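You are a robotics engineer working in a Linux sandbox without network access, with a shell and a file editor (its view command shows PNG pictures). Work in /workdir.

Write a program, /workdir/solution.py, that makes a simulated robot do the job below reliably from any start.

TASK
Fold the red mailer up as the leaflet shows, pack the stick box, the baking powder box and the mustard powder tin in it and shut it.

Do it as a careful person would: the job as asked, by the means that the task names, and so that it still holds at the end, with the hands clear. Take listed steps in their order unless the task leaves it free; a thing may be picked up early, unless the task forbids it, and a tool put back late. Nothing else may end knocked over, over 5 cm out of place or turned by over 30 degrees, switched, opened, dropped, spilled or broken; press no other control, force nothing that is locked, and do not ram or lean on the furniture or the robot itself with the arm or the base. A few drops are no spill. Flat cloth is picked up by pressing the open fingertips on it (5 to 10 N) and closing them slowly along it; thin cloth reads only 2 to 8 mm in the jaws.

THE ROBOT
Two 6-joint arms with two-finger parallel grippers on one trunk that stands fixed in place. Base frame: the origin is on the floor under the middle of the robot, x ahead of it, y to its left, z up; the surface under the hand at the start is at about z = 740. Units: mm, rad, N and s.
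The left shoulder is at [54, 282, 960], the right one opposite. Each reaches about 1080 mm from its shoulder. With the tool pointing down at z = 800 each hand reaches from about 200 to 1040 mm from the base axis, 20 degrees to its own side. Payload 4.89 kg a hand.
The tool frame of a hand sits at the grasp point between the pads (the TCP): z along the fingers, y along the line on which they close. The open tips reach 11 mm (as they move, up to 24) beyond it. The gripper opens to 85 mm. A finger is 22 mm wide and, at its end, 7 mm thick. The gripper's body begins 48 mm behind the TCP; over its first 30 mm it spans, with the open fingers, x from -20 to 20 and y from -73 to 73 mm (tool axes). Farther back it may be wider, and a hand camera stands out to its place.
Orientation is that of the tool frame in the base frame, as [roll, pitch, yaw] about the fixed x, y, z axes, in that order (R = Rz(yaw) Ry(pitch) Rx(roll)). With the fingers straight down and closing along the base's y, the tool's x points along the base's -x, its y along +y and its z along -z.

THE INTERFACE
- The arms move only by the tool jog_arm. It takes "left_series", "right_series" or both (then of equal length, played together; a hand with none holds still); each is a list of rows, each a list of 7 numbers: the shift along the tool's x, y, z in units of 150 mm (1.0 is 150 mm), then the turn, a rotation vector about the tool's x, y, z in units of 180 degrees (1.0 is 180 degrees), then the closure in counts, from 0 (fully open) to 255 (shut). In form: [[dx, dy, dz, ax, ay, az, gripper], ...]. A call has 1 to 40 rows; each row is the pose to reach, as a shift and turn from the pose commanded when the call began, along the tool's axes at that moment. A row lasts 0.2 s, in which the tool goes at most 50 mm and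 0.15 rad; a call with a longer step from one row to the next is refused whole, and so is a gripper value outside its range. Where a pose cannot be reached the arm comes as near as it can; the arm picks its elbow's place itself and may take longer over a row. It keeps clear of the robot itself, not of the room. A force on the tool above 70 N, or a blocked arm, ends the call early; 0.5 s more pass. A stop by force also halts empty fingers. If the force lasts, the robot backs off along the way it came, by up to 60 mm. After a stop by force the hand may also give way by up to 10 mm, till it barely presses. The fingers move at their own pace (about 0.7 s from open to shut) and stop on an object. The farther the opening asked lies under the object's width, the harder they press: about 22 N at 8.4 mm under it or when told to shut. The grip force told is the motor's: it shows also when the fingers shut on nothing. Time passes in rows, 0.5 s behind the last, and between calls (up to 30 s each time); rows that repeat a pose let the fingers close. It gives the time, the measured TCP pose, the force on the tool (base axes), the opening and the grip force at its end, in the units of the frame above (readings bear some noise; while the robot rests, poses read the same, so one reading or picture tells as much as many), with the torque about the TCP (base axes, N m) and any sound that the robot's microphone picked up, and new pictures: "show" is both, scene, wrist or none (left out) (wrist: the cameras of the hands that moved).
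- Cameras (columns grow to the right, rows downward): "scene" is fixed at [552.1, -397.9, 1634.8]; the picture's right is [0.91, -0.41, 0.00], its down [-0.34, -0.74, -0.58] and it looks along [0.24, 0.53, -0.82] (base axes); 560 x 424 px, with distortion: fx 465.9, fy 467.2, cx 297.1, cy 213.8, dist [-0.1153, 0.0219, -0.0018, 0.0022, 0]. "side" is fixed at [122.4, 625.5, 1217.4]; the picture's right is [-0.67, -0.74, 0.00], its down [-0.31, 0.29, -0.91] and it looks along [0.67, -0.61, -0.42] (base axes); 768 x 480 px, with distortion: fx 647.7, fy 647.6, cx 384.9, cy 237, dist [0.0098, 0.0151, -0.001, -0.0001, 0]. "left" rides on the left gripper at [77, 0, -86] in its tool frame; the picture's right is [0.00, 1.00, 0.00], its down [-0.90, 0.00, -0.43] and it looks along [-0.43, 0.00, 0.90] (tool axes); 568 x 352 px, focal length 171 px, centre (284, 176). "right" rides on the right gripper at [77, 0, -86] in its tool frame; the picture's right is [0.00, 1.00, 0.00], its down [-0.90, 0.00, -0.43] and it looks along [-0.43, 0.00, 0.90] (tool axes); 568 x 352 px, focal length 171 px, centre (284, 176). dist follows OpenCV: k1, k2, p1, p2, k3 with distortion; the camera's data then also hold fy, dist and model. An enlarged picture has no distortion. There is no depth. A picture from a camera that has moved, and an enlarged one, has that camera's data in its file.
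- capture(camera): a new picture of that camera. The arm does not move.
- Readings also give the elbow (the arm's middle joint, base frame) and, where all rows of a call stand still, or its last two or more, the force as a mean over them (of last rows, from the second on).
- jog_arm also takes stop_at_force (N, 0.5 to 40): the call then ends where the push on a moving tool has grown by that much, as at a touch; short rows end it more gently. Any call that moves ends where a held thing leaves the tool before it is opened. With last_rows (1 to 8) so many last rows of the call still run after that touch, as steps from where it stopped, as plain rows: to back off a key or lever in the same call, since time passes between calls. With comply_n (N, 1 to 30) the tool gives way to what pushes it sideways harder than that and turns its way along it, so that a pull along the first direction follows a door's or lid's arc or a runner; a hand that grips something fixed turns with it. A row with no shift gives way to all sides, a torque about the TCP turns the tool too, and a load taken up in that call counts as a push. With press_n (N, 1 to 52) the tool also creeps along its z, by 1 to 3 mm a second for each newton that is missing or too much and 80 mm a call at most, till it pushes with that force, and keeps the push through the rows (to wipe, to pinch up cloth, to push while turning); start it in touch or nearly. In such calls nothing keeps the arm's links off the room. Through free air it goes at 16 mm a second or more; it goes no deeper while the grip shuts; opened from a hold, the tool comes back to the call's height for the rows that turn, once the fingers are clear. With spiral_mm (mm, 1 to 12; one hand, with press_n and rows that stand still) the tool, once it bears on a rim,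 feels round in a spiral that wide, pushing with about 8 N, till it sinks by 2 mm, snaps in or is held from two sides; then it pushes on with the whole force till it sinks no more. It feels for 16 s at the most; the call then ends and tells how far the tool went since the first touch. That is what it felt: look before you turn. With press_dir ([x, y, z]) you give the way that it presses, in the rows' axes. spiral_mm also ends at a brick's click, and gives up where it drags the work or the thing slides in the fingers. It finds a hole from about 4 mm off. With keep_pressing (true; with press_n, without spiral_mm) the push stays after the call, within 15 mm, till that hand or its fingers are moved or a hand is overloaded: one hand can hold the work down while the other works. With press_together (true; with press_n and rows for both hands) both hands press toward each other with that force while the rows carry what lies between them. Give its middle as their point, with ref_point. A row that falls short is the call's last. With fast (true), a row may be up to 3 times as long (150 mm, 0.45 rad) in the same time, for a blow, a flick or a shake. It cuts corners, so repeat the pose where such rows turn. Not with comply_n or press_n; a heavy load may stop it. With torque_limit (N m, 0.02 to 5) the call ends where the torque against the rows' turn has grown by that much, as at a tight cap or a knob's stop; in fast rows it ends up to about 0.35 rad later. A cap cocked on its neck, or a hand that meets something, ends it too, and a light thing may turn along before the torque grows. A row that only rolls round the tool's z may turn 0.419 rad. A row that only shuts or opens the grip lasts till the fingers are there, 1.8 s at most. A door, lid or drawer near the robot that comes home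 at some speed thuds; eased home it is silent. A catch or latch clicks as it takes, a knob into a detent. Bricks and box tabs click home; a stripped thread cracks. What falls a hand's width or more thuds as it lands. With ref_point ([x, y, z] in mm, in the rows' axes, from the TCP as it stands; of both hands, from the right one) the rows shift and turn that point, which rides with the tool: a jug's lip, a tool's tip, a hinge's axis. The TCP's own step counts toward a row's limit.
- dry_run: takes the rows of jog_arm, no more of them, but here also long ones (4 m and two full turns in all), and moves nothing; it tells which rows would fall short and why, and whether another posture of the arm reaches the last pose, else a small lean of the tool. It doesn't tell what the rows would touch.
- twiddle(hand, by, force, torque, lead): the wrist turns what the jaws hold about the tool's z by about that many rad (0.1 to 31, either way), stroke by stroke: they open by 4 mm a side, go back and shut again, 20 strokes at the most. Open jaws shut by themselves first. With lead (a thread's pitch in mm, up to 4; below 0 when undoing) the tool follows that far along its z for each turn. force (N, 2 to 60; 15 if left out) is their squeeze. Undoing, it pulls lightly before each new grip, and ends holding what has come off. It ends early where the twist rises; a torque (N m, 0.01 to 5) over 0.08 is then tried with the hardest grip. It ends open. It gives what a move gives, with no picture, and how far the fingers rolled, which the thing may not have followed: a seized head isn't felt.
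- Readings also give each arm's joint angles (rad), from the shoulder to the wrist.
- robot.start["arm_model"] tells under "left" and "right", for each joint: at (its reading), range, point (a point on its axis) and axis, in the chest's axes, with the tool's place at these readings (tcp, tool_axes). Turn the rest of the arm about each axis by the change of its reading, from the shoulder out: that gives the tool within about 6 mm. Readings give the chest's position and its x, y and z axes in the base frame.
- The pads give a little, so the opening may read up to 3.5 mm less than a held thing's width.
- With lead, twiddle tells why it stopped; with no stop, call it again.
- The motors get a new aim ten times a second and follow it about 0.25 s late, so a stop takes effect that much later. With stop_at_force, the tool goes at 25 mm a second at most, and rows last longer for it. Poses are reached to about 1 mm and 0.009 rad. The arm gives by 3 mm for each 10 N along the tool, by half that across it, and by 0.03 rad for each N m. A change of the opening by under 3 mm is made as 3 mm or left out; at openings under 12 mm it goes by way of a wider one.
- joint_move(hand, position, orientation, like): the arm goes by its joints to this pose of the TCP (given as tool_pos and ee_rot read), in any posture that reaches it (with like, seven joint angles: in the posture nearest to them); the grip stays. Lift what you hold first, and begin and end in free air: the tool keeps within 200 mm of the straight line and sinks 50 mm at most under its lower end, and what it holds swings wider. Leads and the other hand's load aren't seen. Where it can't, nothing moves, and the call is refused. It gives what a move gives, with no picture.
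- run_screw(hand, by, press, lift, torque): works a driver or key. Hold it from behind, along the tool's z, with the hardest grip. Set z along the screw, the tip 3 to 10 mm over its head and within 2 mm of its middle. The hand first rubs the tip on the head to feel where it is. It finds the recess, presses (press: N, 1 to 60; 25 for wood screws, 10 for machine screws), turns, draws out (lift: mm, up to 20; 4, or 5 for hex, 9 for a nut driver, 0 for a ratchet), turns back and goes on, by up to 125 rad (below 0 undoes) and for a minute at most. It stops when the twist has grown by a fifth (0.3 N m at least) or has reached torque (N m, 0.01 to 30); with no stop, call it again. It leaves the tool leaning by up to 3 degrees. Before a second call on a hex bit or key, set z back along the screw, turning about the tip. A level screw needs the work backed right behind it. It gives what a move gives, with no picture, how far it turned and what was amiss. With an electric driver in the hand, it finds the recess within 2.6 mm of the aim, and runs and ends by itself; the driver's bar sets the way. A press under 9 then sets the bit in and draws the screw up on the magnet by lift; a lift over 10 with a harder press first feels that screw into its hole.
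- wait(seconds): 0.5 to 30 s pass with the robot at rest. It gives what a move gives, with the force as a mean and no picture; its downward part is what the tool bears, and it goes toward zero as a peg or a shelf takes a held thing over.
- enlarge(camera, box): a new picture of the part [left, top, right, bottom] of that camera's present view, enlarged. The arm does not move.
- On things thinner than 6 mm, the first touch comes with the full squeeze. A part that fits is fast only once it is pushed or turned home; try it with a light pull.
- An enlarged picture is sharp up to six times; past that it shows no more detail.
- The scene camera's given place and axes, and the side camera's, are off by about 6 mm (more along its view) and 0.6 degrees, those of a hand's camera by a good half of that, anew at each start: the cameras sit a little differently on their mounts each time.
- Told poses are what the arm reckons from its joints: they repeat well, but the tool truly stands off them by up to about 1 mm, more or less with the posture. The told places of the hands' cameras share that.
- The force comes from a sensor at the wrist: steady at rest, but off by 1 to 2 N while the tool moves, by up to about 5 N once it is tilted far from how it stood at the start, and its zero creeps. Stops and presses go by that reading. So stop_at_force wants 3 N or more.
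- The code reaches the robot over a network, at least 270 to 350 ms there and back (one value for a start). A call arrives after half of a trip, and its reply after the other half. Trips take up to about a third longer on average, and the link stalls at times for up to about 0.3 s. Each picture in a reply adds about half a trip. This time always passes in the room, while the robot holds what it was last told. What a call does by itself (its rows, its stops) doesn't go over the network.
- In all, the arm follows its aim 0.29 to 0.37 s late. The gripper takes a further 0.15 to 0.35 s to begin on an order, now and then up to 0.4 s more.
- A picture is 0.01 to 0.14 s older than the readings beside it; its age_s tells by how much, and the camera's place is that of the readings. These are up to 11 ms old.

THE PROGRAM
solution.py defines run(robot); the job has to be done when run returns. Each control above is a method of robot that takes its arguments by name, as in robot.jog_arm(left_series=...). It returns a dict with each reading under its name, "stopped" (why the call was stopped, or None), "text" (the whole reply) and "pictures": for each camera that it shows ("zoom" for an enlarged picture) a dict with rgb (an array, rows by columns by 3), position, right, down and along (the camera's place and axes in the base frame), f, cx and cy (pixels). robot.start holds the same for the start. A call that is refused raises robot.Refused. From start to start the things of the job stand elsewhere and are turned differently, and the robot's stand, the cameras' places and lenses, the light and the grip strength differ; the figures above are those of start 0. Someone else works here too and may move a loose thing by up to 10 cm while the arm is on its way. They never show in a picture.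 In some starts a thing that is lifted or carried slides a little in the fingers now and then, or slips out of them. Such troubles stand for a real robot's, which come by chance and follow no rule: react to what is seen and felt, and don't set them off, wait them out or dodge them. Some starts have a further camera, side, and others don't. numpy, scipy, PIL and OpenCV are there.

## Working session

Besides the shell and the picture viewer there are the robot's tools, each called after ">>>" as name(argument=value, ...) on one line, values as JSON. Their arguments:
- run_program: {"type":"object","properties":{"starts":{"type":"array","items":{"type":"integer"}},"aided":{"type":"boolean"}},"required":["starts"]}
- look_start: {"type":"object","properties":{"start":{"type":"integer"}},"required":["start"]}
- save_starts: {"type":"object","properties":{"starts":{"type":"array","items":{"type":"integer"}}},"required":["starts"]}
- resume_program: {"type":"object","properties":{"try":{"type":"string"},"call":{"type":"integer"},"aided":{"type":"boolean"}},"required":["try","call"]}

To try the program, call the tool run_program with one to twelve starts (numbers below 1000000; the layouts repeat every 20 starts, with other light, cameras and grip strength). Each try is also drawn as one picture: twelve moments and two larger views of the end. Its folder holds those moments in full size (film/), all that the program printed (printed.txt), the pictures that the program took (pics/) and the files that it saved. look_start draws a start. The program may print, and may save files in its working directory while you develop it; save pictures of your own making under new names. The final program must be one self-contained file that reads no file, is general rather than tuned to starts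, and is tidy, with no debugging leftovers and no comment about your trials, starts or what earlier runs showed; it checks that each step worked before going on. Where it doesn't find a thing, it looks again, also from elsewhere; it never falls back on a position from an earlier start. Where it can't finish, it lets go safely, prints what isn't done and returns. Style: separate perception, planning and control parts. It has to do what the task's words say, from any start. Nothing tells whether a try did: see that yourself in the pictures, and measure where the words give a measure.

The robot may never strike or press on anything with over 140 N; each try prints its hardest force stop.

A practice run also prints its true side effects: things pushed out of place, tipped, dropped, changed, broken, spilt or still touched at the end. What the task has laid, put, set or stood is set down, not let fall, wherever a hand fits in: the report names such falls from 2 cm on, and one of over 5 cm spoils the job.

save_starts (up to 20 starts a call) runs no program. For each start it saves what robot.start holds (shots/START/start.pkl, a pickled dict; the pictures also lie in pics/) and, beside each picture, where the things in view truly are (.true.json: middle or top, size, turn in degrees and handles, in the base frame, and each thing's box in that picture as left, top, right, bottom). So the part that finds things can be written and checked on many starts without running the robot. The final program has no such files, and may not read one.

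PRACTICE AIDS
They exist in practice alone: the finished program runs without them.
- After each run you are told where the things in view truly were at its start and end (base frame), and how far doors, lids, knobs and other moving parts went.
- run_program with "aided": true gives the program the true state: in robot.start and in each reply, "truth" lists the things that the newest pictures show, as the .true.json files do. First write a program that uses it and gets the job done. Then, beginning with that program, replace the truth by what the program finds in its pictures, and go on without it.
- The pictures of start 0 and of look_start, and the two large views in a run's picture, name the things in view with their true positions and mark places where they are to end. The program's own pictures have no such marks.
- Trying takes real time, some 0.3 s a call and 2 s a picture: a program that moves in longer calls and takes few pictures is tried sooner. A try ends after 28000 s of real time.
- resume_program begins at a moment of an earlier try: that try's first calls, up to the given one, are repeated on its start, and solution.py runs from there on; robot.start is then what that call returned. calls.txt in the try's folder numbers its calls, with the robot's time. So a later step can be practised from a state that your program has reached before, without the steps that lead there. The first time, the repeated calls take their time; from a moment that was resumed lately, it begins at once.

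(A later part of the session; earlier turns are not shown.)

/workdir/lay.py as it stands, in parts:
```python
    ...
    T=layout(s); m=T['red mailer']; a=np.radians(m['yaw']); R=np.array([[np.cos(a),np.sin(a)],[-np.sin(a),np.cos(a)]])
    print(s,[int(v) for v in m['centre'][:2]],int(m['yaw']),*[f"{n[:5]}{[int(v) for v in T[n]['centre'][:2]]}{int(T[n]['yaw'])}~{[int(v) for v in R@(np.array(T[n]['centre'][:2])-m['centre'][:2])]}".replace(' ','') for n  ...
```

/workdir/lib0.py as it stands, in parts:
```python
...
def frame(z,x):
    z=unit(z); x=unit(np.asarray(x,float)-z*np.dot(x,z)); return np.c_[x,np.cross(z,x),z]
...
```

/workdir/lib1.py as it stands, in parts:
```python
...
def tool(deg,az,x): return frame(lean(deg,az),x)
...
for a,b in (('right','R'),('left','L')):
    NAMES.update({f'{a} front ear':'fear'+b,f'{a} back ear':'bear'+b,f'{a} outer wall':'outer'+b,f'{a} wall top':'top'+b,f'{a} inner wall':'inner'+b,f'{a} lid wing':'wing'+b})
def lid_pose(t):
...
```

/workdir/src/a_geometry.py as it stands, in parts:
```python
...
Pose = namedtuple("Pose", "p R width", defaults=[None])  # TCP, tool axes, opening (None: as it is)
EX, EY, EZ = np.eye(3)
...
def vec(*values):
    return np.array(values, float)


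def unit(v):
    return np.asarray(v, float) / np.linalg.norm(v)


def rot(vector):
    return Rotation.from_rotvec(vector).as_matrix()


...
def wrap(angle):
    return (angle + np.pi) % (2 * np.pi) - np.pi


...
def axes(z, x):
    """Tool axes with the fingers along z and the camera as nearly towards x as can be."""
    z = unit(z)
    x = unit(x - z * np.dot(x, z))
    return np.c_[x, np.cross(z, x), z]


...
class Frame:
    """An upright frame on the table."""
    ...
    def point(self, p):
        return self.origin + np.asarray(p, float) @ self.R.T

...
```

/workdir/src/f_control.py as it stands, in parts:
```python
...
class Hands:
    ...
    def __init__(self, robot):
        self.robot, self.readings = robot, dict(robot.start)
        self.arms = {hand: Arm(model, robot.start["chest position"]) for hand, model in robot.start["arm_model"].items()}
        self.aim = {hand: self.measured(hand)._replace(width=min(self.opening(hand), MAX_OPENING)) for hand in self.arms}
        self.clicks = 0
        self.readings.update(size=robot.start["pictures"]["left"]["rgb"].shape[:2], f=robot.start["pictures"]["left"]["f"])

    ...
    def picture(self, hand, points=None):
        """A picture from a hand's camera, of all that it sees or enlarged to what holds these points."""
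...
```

View /tmp/v.png

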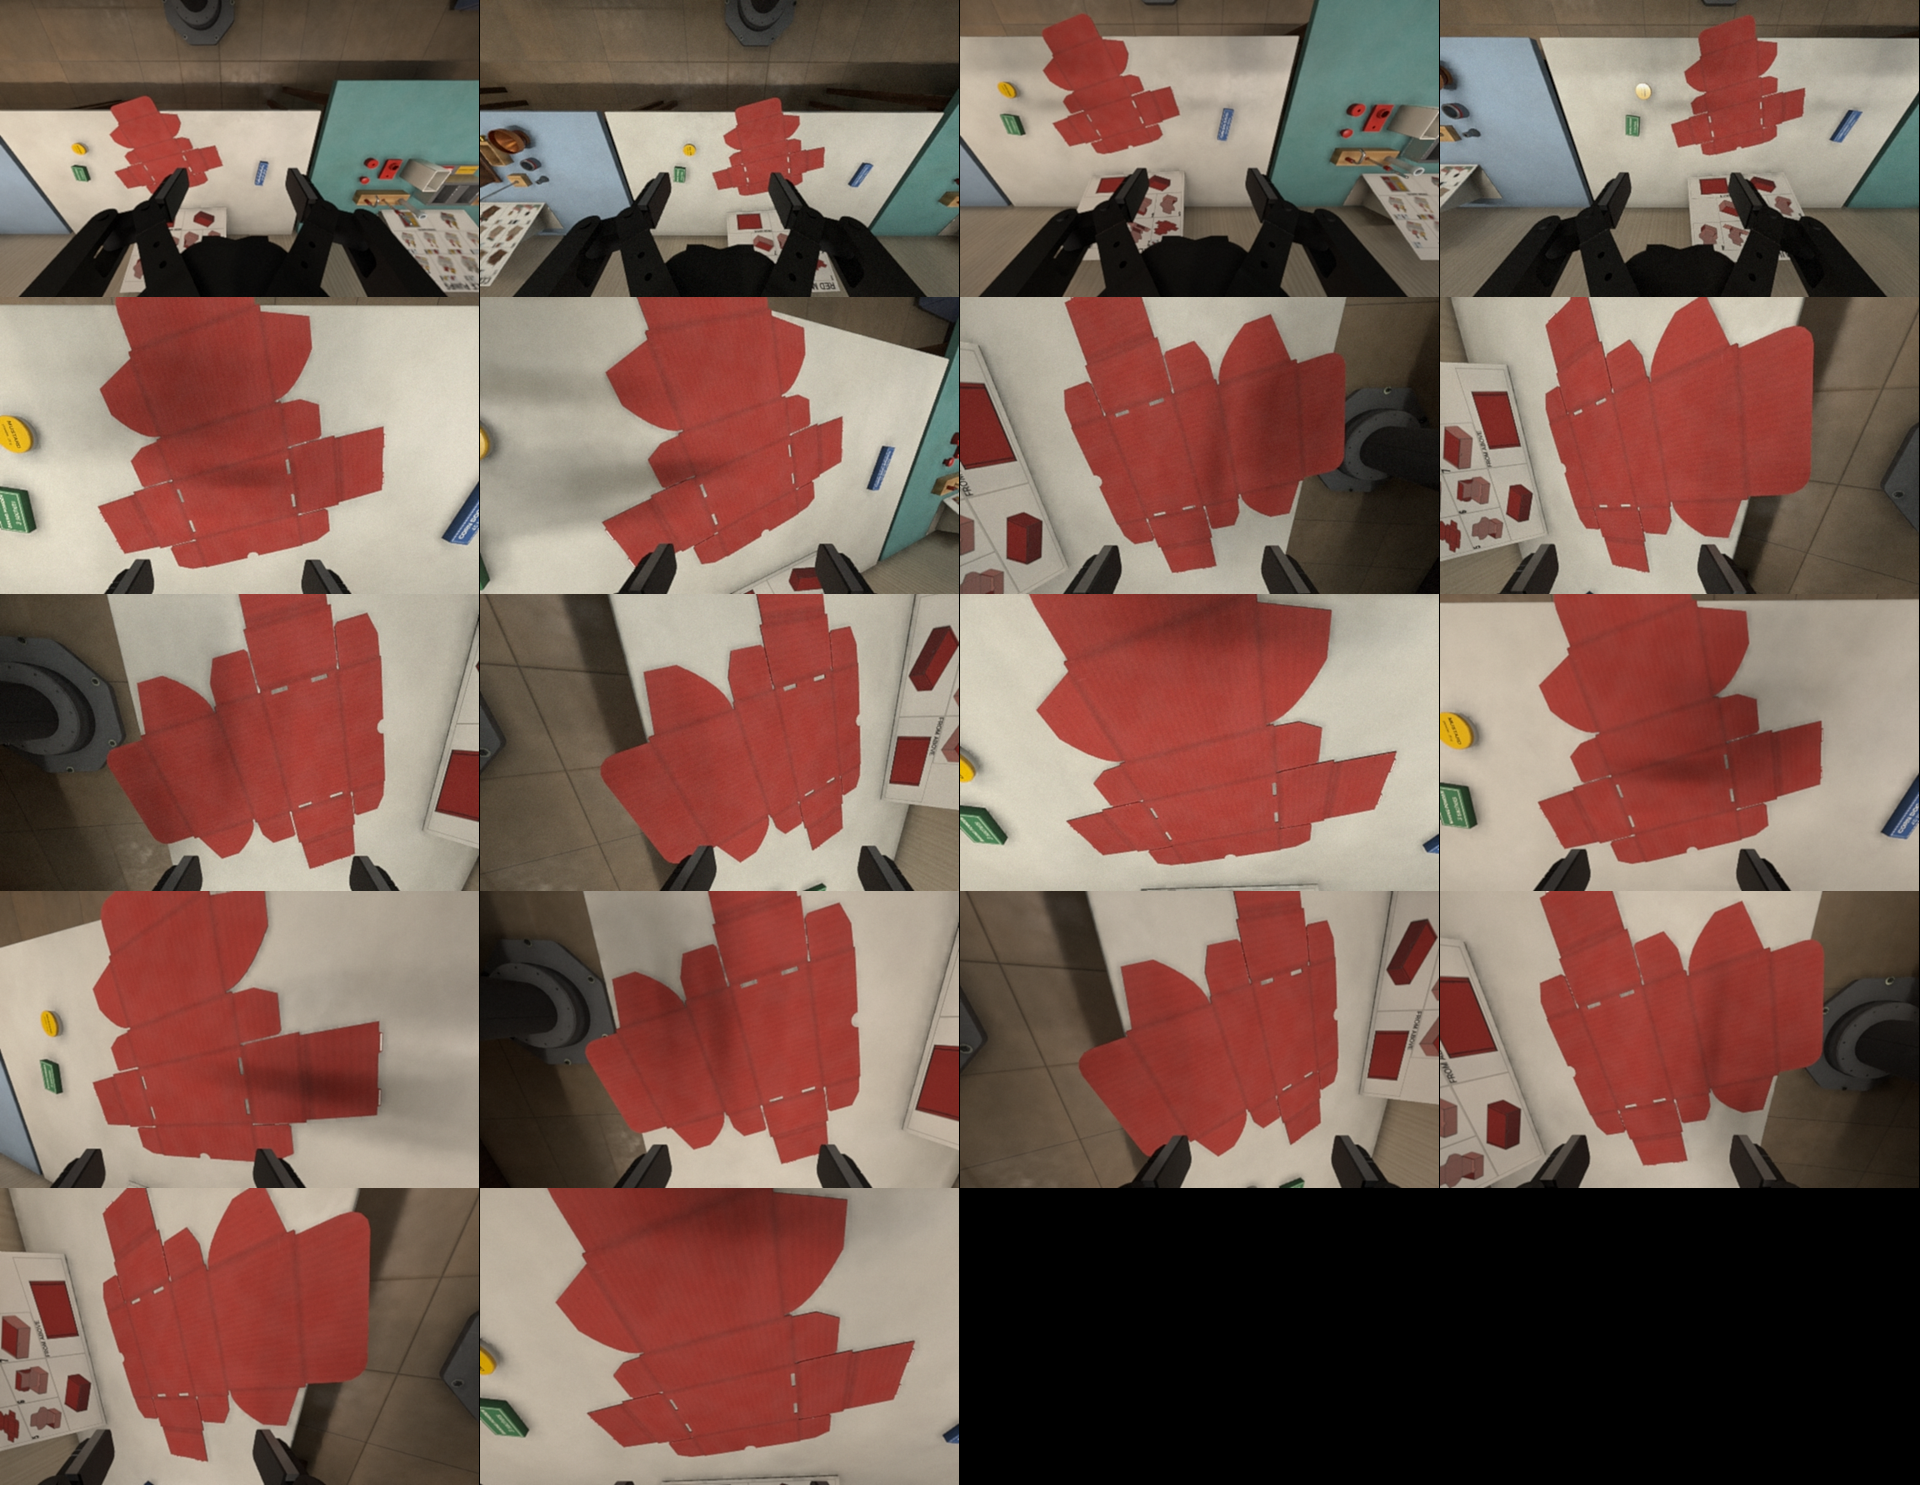

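```bash
cd /workdir && cat > src/b_mailer.py <<'E'
# ======================================================================================
# Model of the mailer and of the things
# ======================================================================================
# The mailer's frame lies on the table under the middle of its base: Y to the lid, X to the right.
# Points of a panel are given where they lie on the flat blank.

CARD = 3.0
WALL_Y, FRONT_END, LID_Y, TUCK_Y = 56.5, -123.0, 123.5, 233.0
EAR_X, WING_X, WING_END = 95.0, 87.0, 149.0
OUTER_X, TOP_X, INNER_X, INNER_END = 98.3, 165.3, 172.1, 237.3

Panel = namedtuple("Panel", "parent hinge outward pieces")  # pieces: convex outlines


def both_halves(*half):
    return list(half) + [(-x, y) for x, y in reversed(half)]


def strip(x0, x1, y0, y1):
    return [(x0, y0), (x1, y0), (x1, y1), (x0, y1)]


def build_panels():
    ear = [(EAR_X, 59.5), (140, 61), (150, 66), (150, 105), (122, 120), (EAR_X, 120)]
    wing = [(WING_X, 125), (100, 127), (122, 138), (139, 154), (WING_END, 171), (WING_END, 207), (WING_X, 225)]
    front_half = [(10, FRONT_END), (EAR_X, FRONT_END), (EAR_X, -WALL_Y), (10, -WALL_Y)]
    panels = {
        "base": Panel(None, None, None, [strip(-89.8, 89.8, -WALL_Y, WALL_Y)]),
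        "front": Panel("base", (0, -WALL_Y), -EY, [front_half, [(-x, y) for x, y in front_half], strip(-10, 10, -114, -WALL_Y)]),
        "back": Panel("base", (0, WALL_Y), EY, [strip(-EAR_X, EAR_X, WALL_Y, LID_Y)]),
        "lid": Panel("back", (0, LID_Y), EY, [strip(-WING_X, WING_X, LID_Y, TUCK_Y)]),
        "tuck": Panel("lid", (0, TUCK_Y), EY, [both_halves((85, TUCK_Y), (85, 271), (79, 287), (63, 293))])}
    for side in (1, -1):
        def add(name, parent, x, outline):
            panels[name, side] = Panel(parent, (side * x, 0), side * EX, [[(side * u, v) for u, v in outline]])
        add("wing", "lid", WING_X, wing)
        add("front ear", "front", EAR_X, [(x, -y) for x, y in ear])
        add("back ear", "back", EAR_X, ear)
        add("outer", "base", OUTER_X, strip(OUTER_X, TOP_X, -59, 59))
        add("top", ("outer", side), TOP_X, strip(TOP_X, INNER_X, -56, 56))
        add("inner", ("top", side), INNER_X, [(INNER_X, -54), (INNER_END, -51), (INNER_END, 51), (INNER_X, 54)])
        panels["base"].pieces.extend(strip(side * 89.8, side * OUTER_X, *span) for span in ((-WALL_Y, -42), (-19, 19), (42, WALL_Y)))
        panels["base"].pieces.append(strip(side * 94.3, side * OUTER_X, -42, 42))
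    return panels


PANELS = build_panels()
HINGES = list(PANELS)[1:]


def placements(angles):
    """For each panel the turn and shift that take its points from the flat blank to the folded one."""
    placed = {"base": (np.eye(3), np.zeros(3))}
    for name in HINGES:
        panel = PANELS[name]
        R, t = placed[panel.parent]
        hinge, a = vec(*panel.hinge, CARD / 2), np.radians(angles.get(name, 0))
        tilt = np.outer(EZ, panel.outward) - np.outer(panel.outward, EZ)
        fold = np.eye(3) + np.sin(a) * tilt + (1 - np.cos(a)) * tilt @ tilt
        placed[name] = R @ fold, R @ (hinge - fold @ hinge) + t
    return placed


def on_panel(name, angles, *point):
    R, t = placements(angles)[name]
    return R @ point + t


def panel_axes(name, angles):
    return placements(angles)[name][0]


class Solid:
    """The card as convex slabs, with points along their edges."""

    def __init__(self, spacing=5.0, sides=16):
        self.outlines, owners, planes, cuts, marks = [], [], [], [], []
        for index, (name, panel) in enumerate(PANELS.items()):
            folds = [p for key, p in PANELS.items() if p.parent and name in (key, p.parent)]
            for piece in panel.pieces:
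                corners = np.c_[piece, np.zeros(len(piece))]
                faces, cut = [(0, 0, 1, CARD), (0, 0, -1, 0)], [False, False]
                for a, b in zip(corners, np.roll(corners, -1, 0)):
                    normal = unit(np.cross(b - a, EZ))
                    normal *= np.sign(normal @ (a - corners.mean(0)))
                    faces.append((*normal, normal @ a))
                    cut.append(not any(np.abs((np.array([a, b]) - (*f.hinge, 0)) @ f.outward).max() < 0.1 for f in folds))
                    count = max(1, int(np.linalg.norm(b - a) / spacing))
                    marks += [(index, *(a + (b - a) * (k + 0.5) / count + z * EZ), *unit(b - a)) for k in range(count) for z in (0, CARD)]
                planes.append(faces + faces[:1] * (sides - len(faces)))
                cuts.append(cut + cut[:1] * (sides - len(cut)))
                owners.append(index)
                self.outlines.append(corners + CARD / 2 * EZ)
        self.owners, self.planes, self.cuts = np.array(owners), np.array(planes), np.array(cuts)
        marks = np.array(marks)
        self.mark_owners, self.marks, self.tangents = marks[:, 0].astype(int), marks[:, 1:4], marks[:, 4:]
        self.corners = np.vstack(self.outlines)
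        self.corner_owners = np.repeat(self.owners, [len(outline) for outline in self.outlines])
        self.splits = np.cumsum([len(outline) for outline in self.outlines])[:-1]


SOLID = Solid()


class Mailer:
    """Where the mailer lies and how far each crease is folded."""

    def __init__(self, frame, angles=()):
        self.frame, self.angles = frame, {**dict.fromkeys(HINGES, 0.0), **dict(angles)}
        placed = placements(self.angles).values()
        self.turns = frame.R @ np.array([R for R, _ in placed])
        self.shifts = frame.point([t for _, t in placed])

    @classmethod
    def from_values(cls, values):
        return cls(Frame(values[:3], np.radians(values[3])), zip(HINGES, values[4:]))

    def values(self):
        return vec(*self.frame.origin, np.degrees(self.frame.yaw), *self.angles.values())

    def folded(self, angles):
        return Mailer(self.frame, {**self.angles, **angles})

    def place(self, owners, points):
        return np.einsum("nij,nj->ni", self.turns[owners], points) + self.shifts[owners]

    def corners(self):
        return self.place(SOLID.corner_owners, SOLID.corners)

    def cast(self, origin, rays):
        """For each ray how far along it meets the card, and whether it meets a red face there rather than a cut edge."""
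        depth, red = np.full(len(rays), np.inf), np.zeros(len(rays), bool)
        for owner, planes, cuts in zip(SOLID.owners, SOLID.planes, SOLID.cuts):
            normals = planes[:, :3] @ self.turns[owner].T
            slope = rays @ normals.T + 1e-12
            t = (planes[:, 3] - normals @ (origin - self.shifts[owner])) / slope
            entries = np.where(slope < 0, t, -np.inf)
            entry = entries.max(1)
            hit = (entry > 0) & (entry < np.where(slope > 0, t, np.inf).min(1)) & (entry < depth)
            depth[hit], red[hit] = entry[hit], ~cuts[entries[hit].argmax(1)]
        return depth, red


Thing = namedtuple("Thing", "name length width hues")
THING_HEIGHT = 18.0
STICK_BOX = Thing("stick box", 120, 36, (200, 245))
POWDER_BOX = Thing("baking powder box", 75, 48, (95, 165))
TIN = Thing("mustard powder tin", 51, 51, (38, 66))
THINGS = STICK_BOX, POWDER_BOX, TIN


E
cat > src/d_perception.py <<'E'
# ======================================================================================
# Perception
# ======================================================================================

def sample(image, pixels):
    flat = (pixels.reshape(-1, pixels.shape[-2], 2) - 0.5).astype(np.float32)
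    return cv2.remap(image, flat, None, cv2.INTER_LINEAR).reshape(pixels.shape[:-1] + image.shape[2:])


class View:
    """A picture from a hand's camera, with the table as white."""

    def __init__(self, hand, picture, tool, white, error):
        self.hand, self.picture, self.tool = hand, picture, tool
        self.f, self.centre = picture["f"], vec(picture["cx"], picture["cy"])
        self.size = vec(*picture["rgb"].shape[1::-1])
        self.colour = cv2.GaussianBlur(picture["rgb"].astype(np.float32) / np.float32(white), (0, 0), 0.7)
        r, g, b = self.colour.transpose(2, 0, 1)
        self.redness = r - g
        self.red = ((r - g) > 0.25 * (r + g) + 0.02) & ((r - b) > 0.2 * (r + b)) & (g - b < 0.4 * (r - g))
        black = (self.colour.max(2) < 0.36) & (np.ptp(self.colour, axis=2) < 0.07)
        self.hidden = cv2.dilate(cv2.morphologyEx(np.uint8(black), cv2.MORPH_OPEN, np.ones((7, 7))), np.ones((7, 7))) > 0
        self.correct(error)

    def correct(self, error):
        """Take in the mounting error of the camera: a shift (mm) and a turn (degrees) along the tool's axes."""
        self.position = self.picture["position"] + self.tool.R @ error[:3]
        self.axes = np.array([self.picture[k] for k in ("right", "down", "along")]) @ rot(self.tool.R @ np.radians(error[3:])).T

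    def project(self, points):
        seen = (points - self.position) @ self.axes.T
        depth = np.maximum(seen[..., 2], 10)
        return self.centre + self.f * seen[..., :2] / depth[..., None], depth

    def rays(self, pixels):
        return np.c_[(pixels - self.centre) / self.f, np.ones(len(pixels))] @ self.axes

    def inside(self, pixels, margin=1):
        return ((pixels > margin) & (pixels < self.size - margin)).all(-1)


def match_edges(view, mailer, search):
    """Marks on the model's visible borders of red, each with its normal in the picture and where the picture has it."""
    points = mailer.place(SOLID.mark_owners, SOLID.marks)
    pixels, depth = view.project(points)
    along = view.project(mailer.place(SOLID.mark_owners, SOLID.marks + SOLID.tangents))[0] - pixels
    normal = along[:, ::-1] * (1, -1) / (np.linalg.norm(along, axis=1, keepdims=True) + 1e-9)
    marks = np.flatnonzero(view.inside(pixels, 4) & (depth > 30))
    (near_a, red_a), (near_b, red_b) = (mailer.cast(view.position, view.rays(pixels[marks] + d * normal[marks])) for d in (0.1, -0.1))
    normal[marks[red_b]] *= -1  # from here on it points into the red
    marks = marks[(red_a != red_b) & (np.abs(np.minimum(near_a, near_b) - depth[marks]) < 2)]
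    for distance in (1.5, -1.5):
        marks = marks[mailer.cast(view.position, view.rays(pixels[marks] + distance * normal[marks]))[1] == (distance > 0)]
    marks = marks[~view.hidden[tuple(pixels[marks].astype(int).T[::-1])]]
    pixels, normal = pixels[marks], normal[marks]
    if not len(marks):
        return marks, normal, pixels, np.zeros(0, bool)
    offsets = np.arange(-search - 2, search + 2.1, 0.5)
    line = pixels[:, None] + offsets[:, None] * normal[:, None]
    profile = np.mean([sample(view.redness, line + d * normal[:, None, ::-1] * (1, -1)) for d in (-1.5, 0, 1.5)], axis=0)
    rise = profile[:, 6:] - profile[:, :-6]
    rows = np.arange(len(marks))
    best = 1 + (rise * np.exp(-0.5 * (offsets[3:-3] / (search + 1)) ** 2))[:, 1:-1].argmax(1)
    before, peak, after = (rise[rows, best + k] for k in (-1, 0, 1))
    fraction = np.clip((after - before) / (2 * (2 * peak - before - after) + 1e-9), -1, 1)
    found = pixels + (offsets[best + 3] + 0.5 * fraction)[:, None] * normal
    good = (peak >= np.maximum(before, after)) & (peak > np.maximum(0.03, 0.3 * profile[rows, best + 6]))
    good &= view.inside(found, 3) & (sample(np.float32(view.red), (found + 2 * normal)[None])[0] > 0.5)
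    return marks, normal, found, good


Fit = namedtuple("Fit", "mailer errors spread support count")


def fit_edges(views, start, prior, spread, errors, error_spread=(0,) * 6, searches=(10, 6, 4, 2.5, 2.5)):
    """Adjust the mailer, and if they have a spread the cameras' errors, till its edges lie on those in the pictures."""
    hands, size = list(errors), len(spread)
    values = np.concatenate([start.values()] + [errors[hand] for hand in hands])
    centre = np.concatenate([prior.values()] + [np.zeros(6)] * len(hands))
    centre[3] = values[3] + np.degrees(wrap(prior.frame.yaw - start.frame.yaw))
    spread = np.concatenate([spread] + [error_spread] * len(hands))
    free = np.flatnonzero(spread)

    def apply(values):
        for view in views:
            view.correct(values[size + 6 * hands.index(view.hand):][:6])
        return Mailer.from_values(values[:size])

    def misses(values):
        mailer = apply(values)
        return np.concatenate([((view.project(mailer.place(SOLID.mark_owners[marks], SOLID.marks[marks]))[0] - found) * normal).sum(1)
                               for view, (marks, normal, found, _) in zip(views, matches)])

    for search in searches:
        mailer = apply(values)
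        matches = [match_edges(view, mailer, search) for view in views]
        good, miss = np.concatenate([match[3] for match in matches]), misses(values)
        slopes = np.array([(misses(values + 0.01 * np.eye(len(values))[i]) - miss) / 0.01 for i in free]).T
        change = np.zeros(len(free))
        for _ in range(6):
            weights = 0.25 * good / (1 + ((miss + slopes @ change) / (0.35 * search)) ** 2) ** 2
            information = slopes.T @ (slopes * weights[:, None]) + np.diag(spread[free] ** -2.0)
            change = -np.linalg.solve(information, slopes.T @ (weights * miss) + (values - centre)[free] / spread[free] ** 2)
        values[free] += change
    spread[free] = np.sqrt(np.diag(np.linalg.inv(information)))
    agree = good & (np.abs(miss + slopes @ change) < 1.5)
    return Fit(apply(values), dict(zip(hands, values[size:].reshape(-1, 6))), spread[:size],
               agree.sum() / max(1, len(agree)), agree.sum())


E
cat > t1.py <<'E'
import glob,pickle,time,sys
exec(''.join(open(f).read() for f in sorted(glob.glob('/workdir/src/[a-d]_*.py'))))
np.set_printoptions(precision=2,suppress=True,linewidth=200)
D,c,yaw=pickle.load(open(sys.argv[1],'rb'))
V=[]
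for d in D:
    if d['tag']=='survey':continue
    im=d['rgb'].reshape(-1,3).astype(float); k=(im.min(1)>.75*im.max(1)); w=im[k]; w=np.median(w[w.sum(1)>np.percentile(w.sum(1),70)],0)
    V.append(View(d['hand'],d,Pose(*d['tool']),w,np.zeros(6))); V[-1].tag=d['tag']
m=Mailer(Frame(c,yaw)); E={h:np.zeros(6) for h in('left','right')}
t=time.time(); F=fit_edges(V,m,m,np.r_[20,20,5,5,np.zeros(len(HINGES))],E,(4,4,4,.5,.5,.5)); print(time.time()-t,F.mailer.values()[:4],F.errors,F.spread[:4],F.support,F.count)
for v in V:
    f=fit_edges([v],F.mailer,F.mailer,np.r_[20,20,0,5,np.zeros(len(HINGES))],F.errors,searches=(3,3)); print(v.hand,(f.mailer.values()-F.mailer.values())[:4],round(f.support,2),f.count)
s=5; X,Y=np.meshgrid(np.arange(0,250,1/s),np.arange(305,-130,-1/s)); acc=0;ww=0
for v in V:
  for sg in (1,-1):
    P=F.mailer.frame.point(np.stack([sg*X,Y,X*0+3],-1)); px,dep=v.project(P); d=P-v.position; cs=-d[...,2]/np.linalg.norm(d,axis=-1)
    w=v.inside(px,3)*(v.f/dep)**4*cs**6*(1-sample(np.float32(v.hidden),px)); acc=acc+sample(v.colour,px)*w[...,None]; ww=ww+w
im=np.uint8(np.clip(acc/(ww[...,None]+1e-9)*230,0,255))[...,::-1].copy()
for x in range(0,250,10): cv2.line(im,(x*s,0),(x*s,9999),(255,200,0) if x%50==0 else (150,150,150),1); cv2.putText(im,str(x),(x*s,12),0,.4,0)
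for y in range(-130,305,10): cv2.line(im,(0,(305-y)*s),(9999,(305-y)*s),(255,200,0) if y%50==0 else (150,150,150),1); cv2.putText(im,str(y),(1200,(305-y)*s),0,.4,0)
for o in SOLID.outlines: cv2.polylines(im,[np.int32(np.c_[o[:,0],305-o[:,1]]*s*16)],True,(0,255,0),1,cv2.LINE_AA,4)
cv2.imwrite('/tmp/v.png',im); np.save('/tmp/mos.npy',acc/(ww[...,None]+1e-9))
E
python3 t1.py runs/046_start14/data.pkl
```

```text
2.667052745819092 [797.4  -50.52 738.59 105.66] {'left': array([ 1.27, -0.02, -4.38, -0.16, -0.42, -0.04]), 'right': array([ 2.19, -0.38, -3.76,  0.05, -0.14, -0.12])} [0.14 0.15 0.26 0.13] 0.5683752226400158 2872
right [-0.19  0.25  0.    0.06] 0.6 223
right [-0.08 -0.07  0.    0.04] 0.62 212
right [-0.2   0.32  0.   -0.08] 0.57 216
right [-0.04 -0.29  0.   -0.02] 0.61 224
right [ 0.09 -0.03  0.   -0.  ] 0.54 203
right [-0.5   0.23  0.   -0.1 ] 0.54 187
right [0.13 0.24 0.   0.02] 0.64 226
left [ 0.16 -0.02  0.    0.07] 0.59 219
left [ 0.08 -0.71  0.    0.15] 0.59 209
left [ 0.07  0.24  0.   -0.01] 0.59 210
left [ 0.    0.39  0.   -0.03] 0.65 224
left [ 0.48  0.03  0.   -0.24] 0.57 214
left [ 0.03 -0.03  0.   -0.14] 0.64 234
left [ 0.21 -0.38  0.    0.02] 0.6 213
```

View /tmp/v.png

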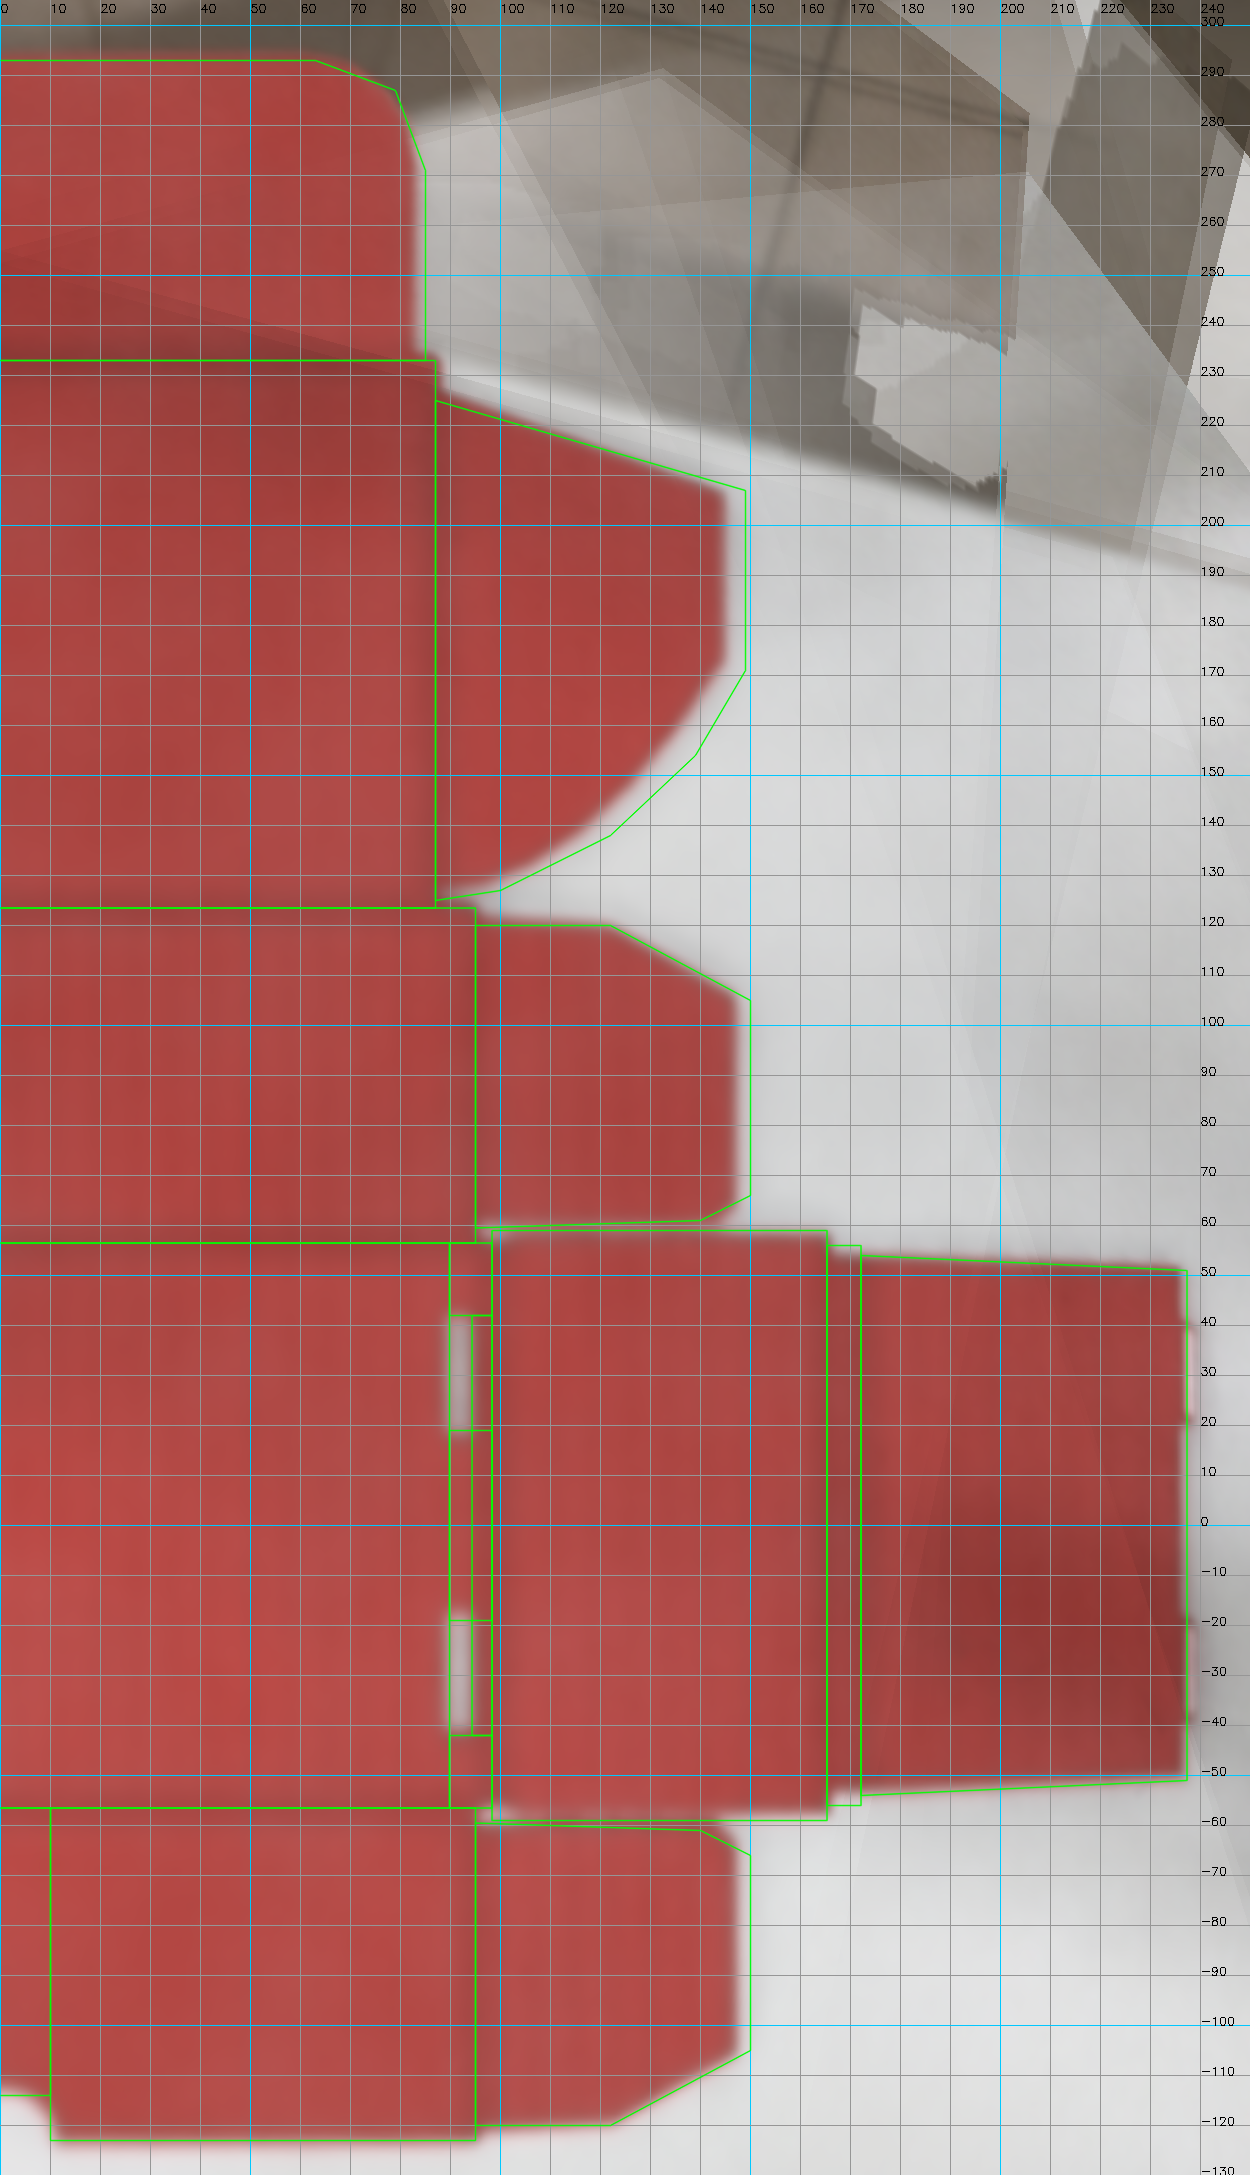

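```bash
cd /workdir && python3 - <<'E'
import re
s=open('src/b_mailer.py').read()
s=s.replace("95.0, 87.0, 149.0","95.0, 87.0, 145.5")
s=s.replace("ear = [(EAR_X, 59.5), (140, 61), (150, 66), (150, 105), (122, 120), (EAR_X, 120)]","ear = [(EAR_X, 60), (144, 60), (147.5, 63.5), (147.5, 106), (122, 120), (EAR_X, 121.5)]")
s=s.replace("wing = [(WING_X, 125), (100, 127), (122, 138), (139, 154), (WING_END, 171), (WING_END, 207), (WING_X, 225)]","wing = [(WING_X, 126), (102, 130), (118, 141), (133, 156), (WING_END, 173), (WING_END, 207), (WING_X, 227)]")
s=s.replace("both_halves((85, TUCK_Y), (85, 271), (79, 287), (63, 293))","both_halves((83.5, TUCK_Y), (83.5, 274), (81, 284), (74, 291), (64, 294))")
s=s.replace("strip(OUTER_X, TOP_X, -59, 59)","strip(OUTER_X, TOP_X, -58, 58)").replace("strip(TOP_X, INNER_X, -56, 56)","strip(TOP_X, INNER_X, -54, 54)")
open('src/b_mailer.py','w').write(s)
s=open('t1.py').read()
s+='''
M=np.load('/tmp/mos.npy'); d=np.float32(M[...,0]-M[...,1]); lev=cv2.dilate(cv2.GaussianBlur(d,(0,0),2),np.ones((31,31))); mk=np.uint8((d>0.5*lev)&(d>.12))
c=max(cv2.findContours(mk,cv2.RETR_EXTERNAL,cv2.CHAIN_APPROX_NONE)[0],key=len); a=cv2.approxPolyDP(c,1.6,True)[:,0]
print([(round(x/s,1),round(305-y/s,1)) for x,y in a.tolist()])
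'''
open('t1.py','w').write(s)
E
python3 t1.py runs/046_start14/data.pkl
```

```text
2.615159034729004 [797.59 -50.51 738.69 105.73] {'left': array([ 0.63,  1.49, -5.7 ,  0.02, -0.32, -0.06]), 'right': array([ 1.9 , -0.39, -4.18,  0.06, -0.1 , -0.18])} [0.11 0.12 0.21 0.11] 0.7829729203195013 4019
right [-0.26  0.34  0.    0.01] 0.85 320
right [-0.31  0.34  0.   -0.01] 0.83 291
right [-0.28  0.57  0.   -0.03] 0.86 323
right [-0.37  0.08  0.   -0.03] 0.82 301
right [-0.17 -0.16  0.    0.04] 0.79 310
right [-0.68 -0.19  0.    0.01] 0.81 281
right [-0.09  0.05  0.    0.  ] 0.83 288
left [0.27 0.09 0.   0.03] 0.88 332
left [ 0.14 -0.42  0.    0.05] 0.84 311
left [0.62 0.34 0.   0.04] 0.82 312
left [0.55 0.21 0.   0.02] 0.81 278
left [ 0.76 -0.13  0.   -0.03] 0.83 319
left [ 0.38 -0.42  0.   -0.04] 0.83 300
left [ 0.12 -0.15  0.   -0.01] 0.86 301
[(0.0, 294.8), (0.0, -113.2), (3.8, -113.6), (6.2, -114.8), (9.0, -117.4), (11.4, -121.8), (12.6, -123.0), (15.6, -123.8), (90.4, -123.6), (94.0, -123.0), (97.0, -121.6), (99.2, -121.2), (120.0, -120.2), (122.8, -119.6), (145.0, -107.0), (146.8, -104.8), (147.2, -103.2), (147.2, -66.2), (146.6, -64.0), (144.2, -60.4), (144.4, -59.4), (145.4, -58.4), (148.0, -57.8), (163.4, -57.6), (165.0, -57.0), (167.6, -53.6), (169.6, -53.0), (181.8, -53.2), (233.4, -50.8), (235.4, -50.4), (236.4, -49.6), (237.0, -48.0), (237.4, -40.8), (238.2, -39.0), (237.8, -31.2), (238.4, -21.6), (238.2, -19.6), (237.0, -16.4), (236.8, 17.6), (238.4, 21.4), (237.8, 24.2), (237.8, 37.4), (238.2, 39.4), (236.8, 43.4), (236.6, 49.4), (235.4, 50.8), (233.8, 51.2), (168.6, 53.6), (167.6, 54.0), (165.0, 57.2), (163.6, 57.8), (147.0, 58.0), (144.4, 59.0), (143.8, 60.0), (146.4, 63.6), (147.2, 66.2), (147.2, 103.6), (146.4, 105.6), (144.0, 107.6), (122.6, 119.4), (119.6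, 120.0), (98.6, 121.4), (96.4, 122.2), (93.0, 124.6), (90.8, 125.2), (90.4, 126.0), (91.6, 127.2), (97.6, 128.6), (106.8, 132.6), (117.2, 139.8), (128.4, 150.8), (135.0, 158.8), (143.4, 170.8), (145.0, 174.8), (145.0, 204.6), (144.6, 206.0), (143.2, 207.2), (90.8, 226.0), (88.2, 227.8), (87.6, 233.0), (86.4, 234.2), (83.4, 235.4), (82.6, 237.0), (82.8, 272.4), (81.4, 280.4), (79.6, 284.0), (76.8, 288.0), (71.0, 292.2), (67.6, 293.6), (59.6, 295.0)]
```

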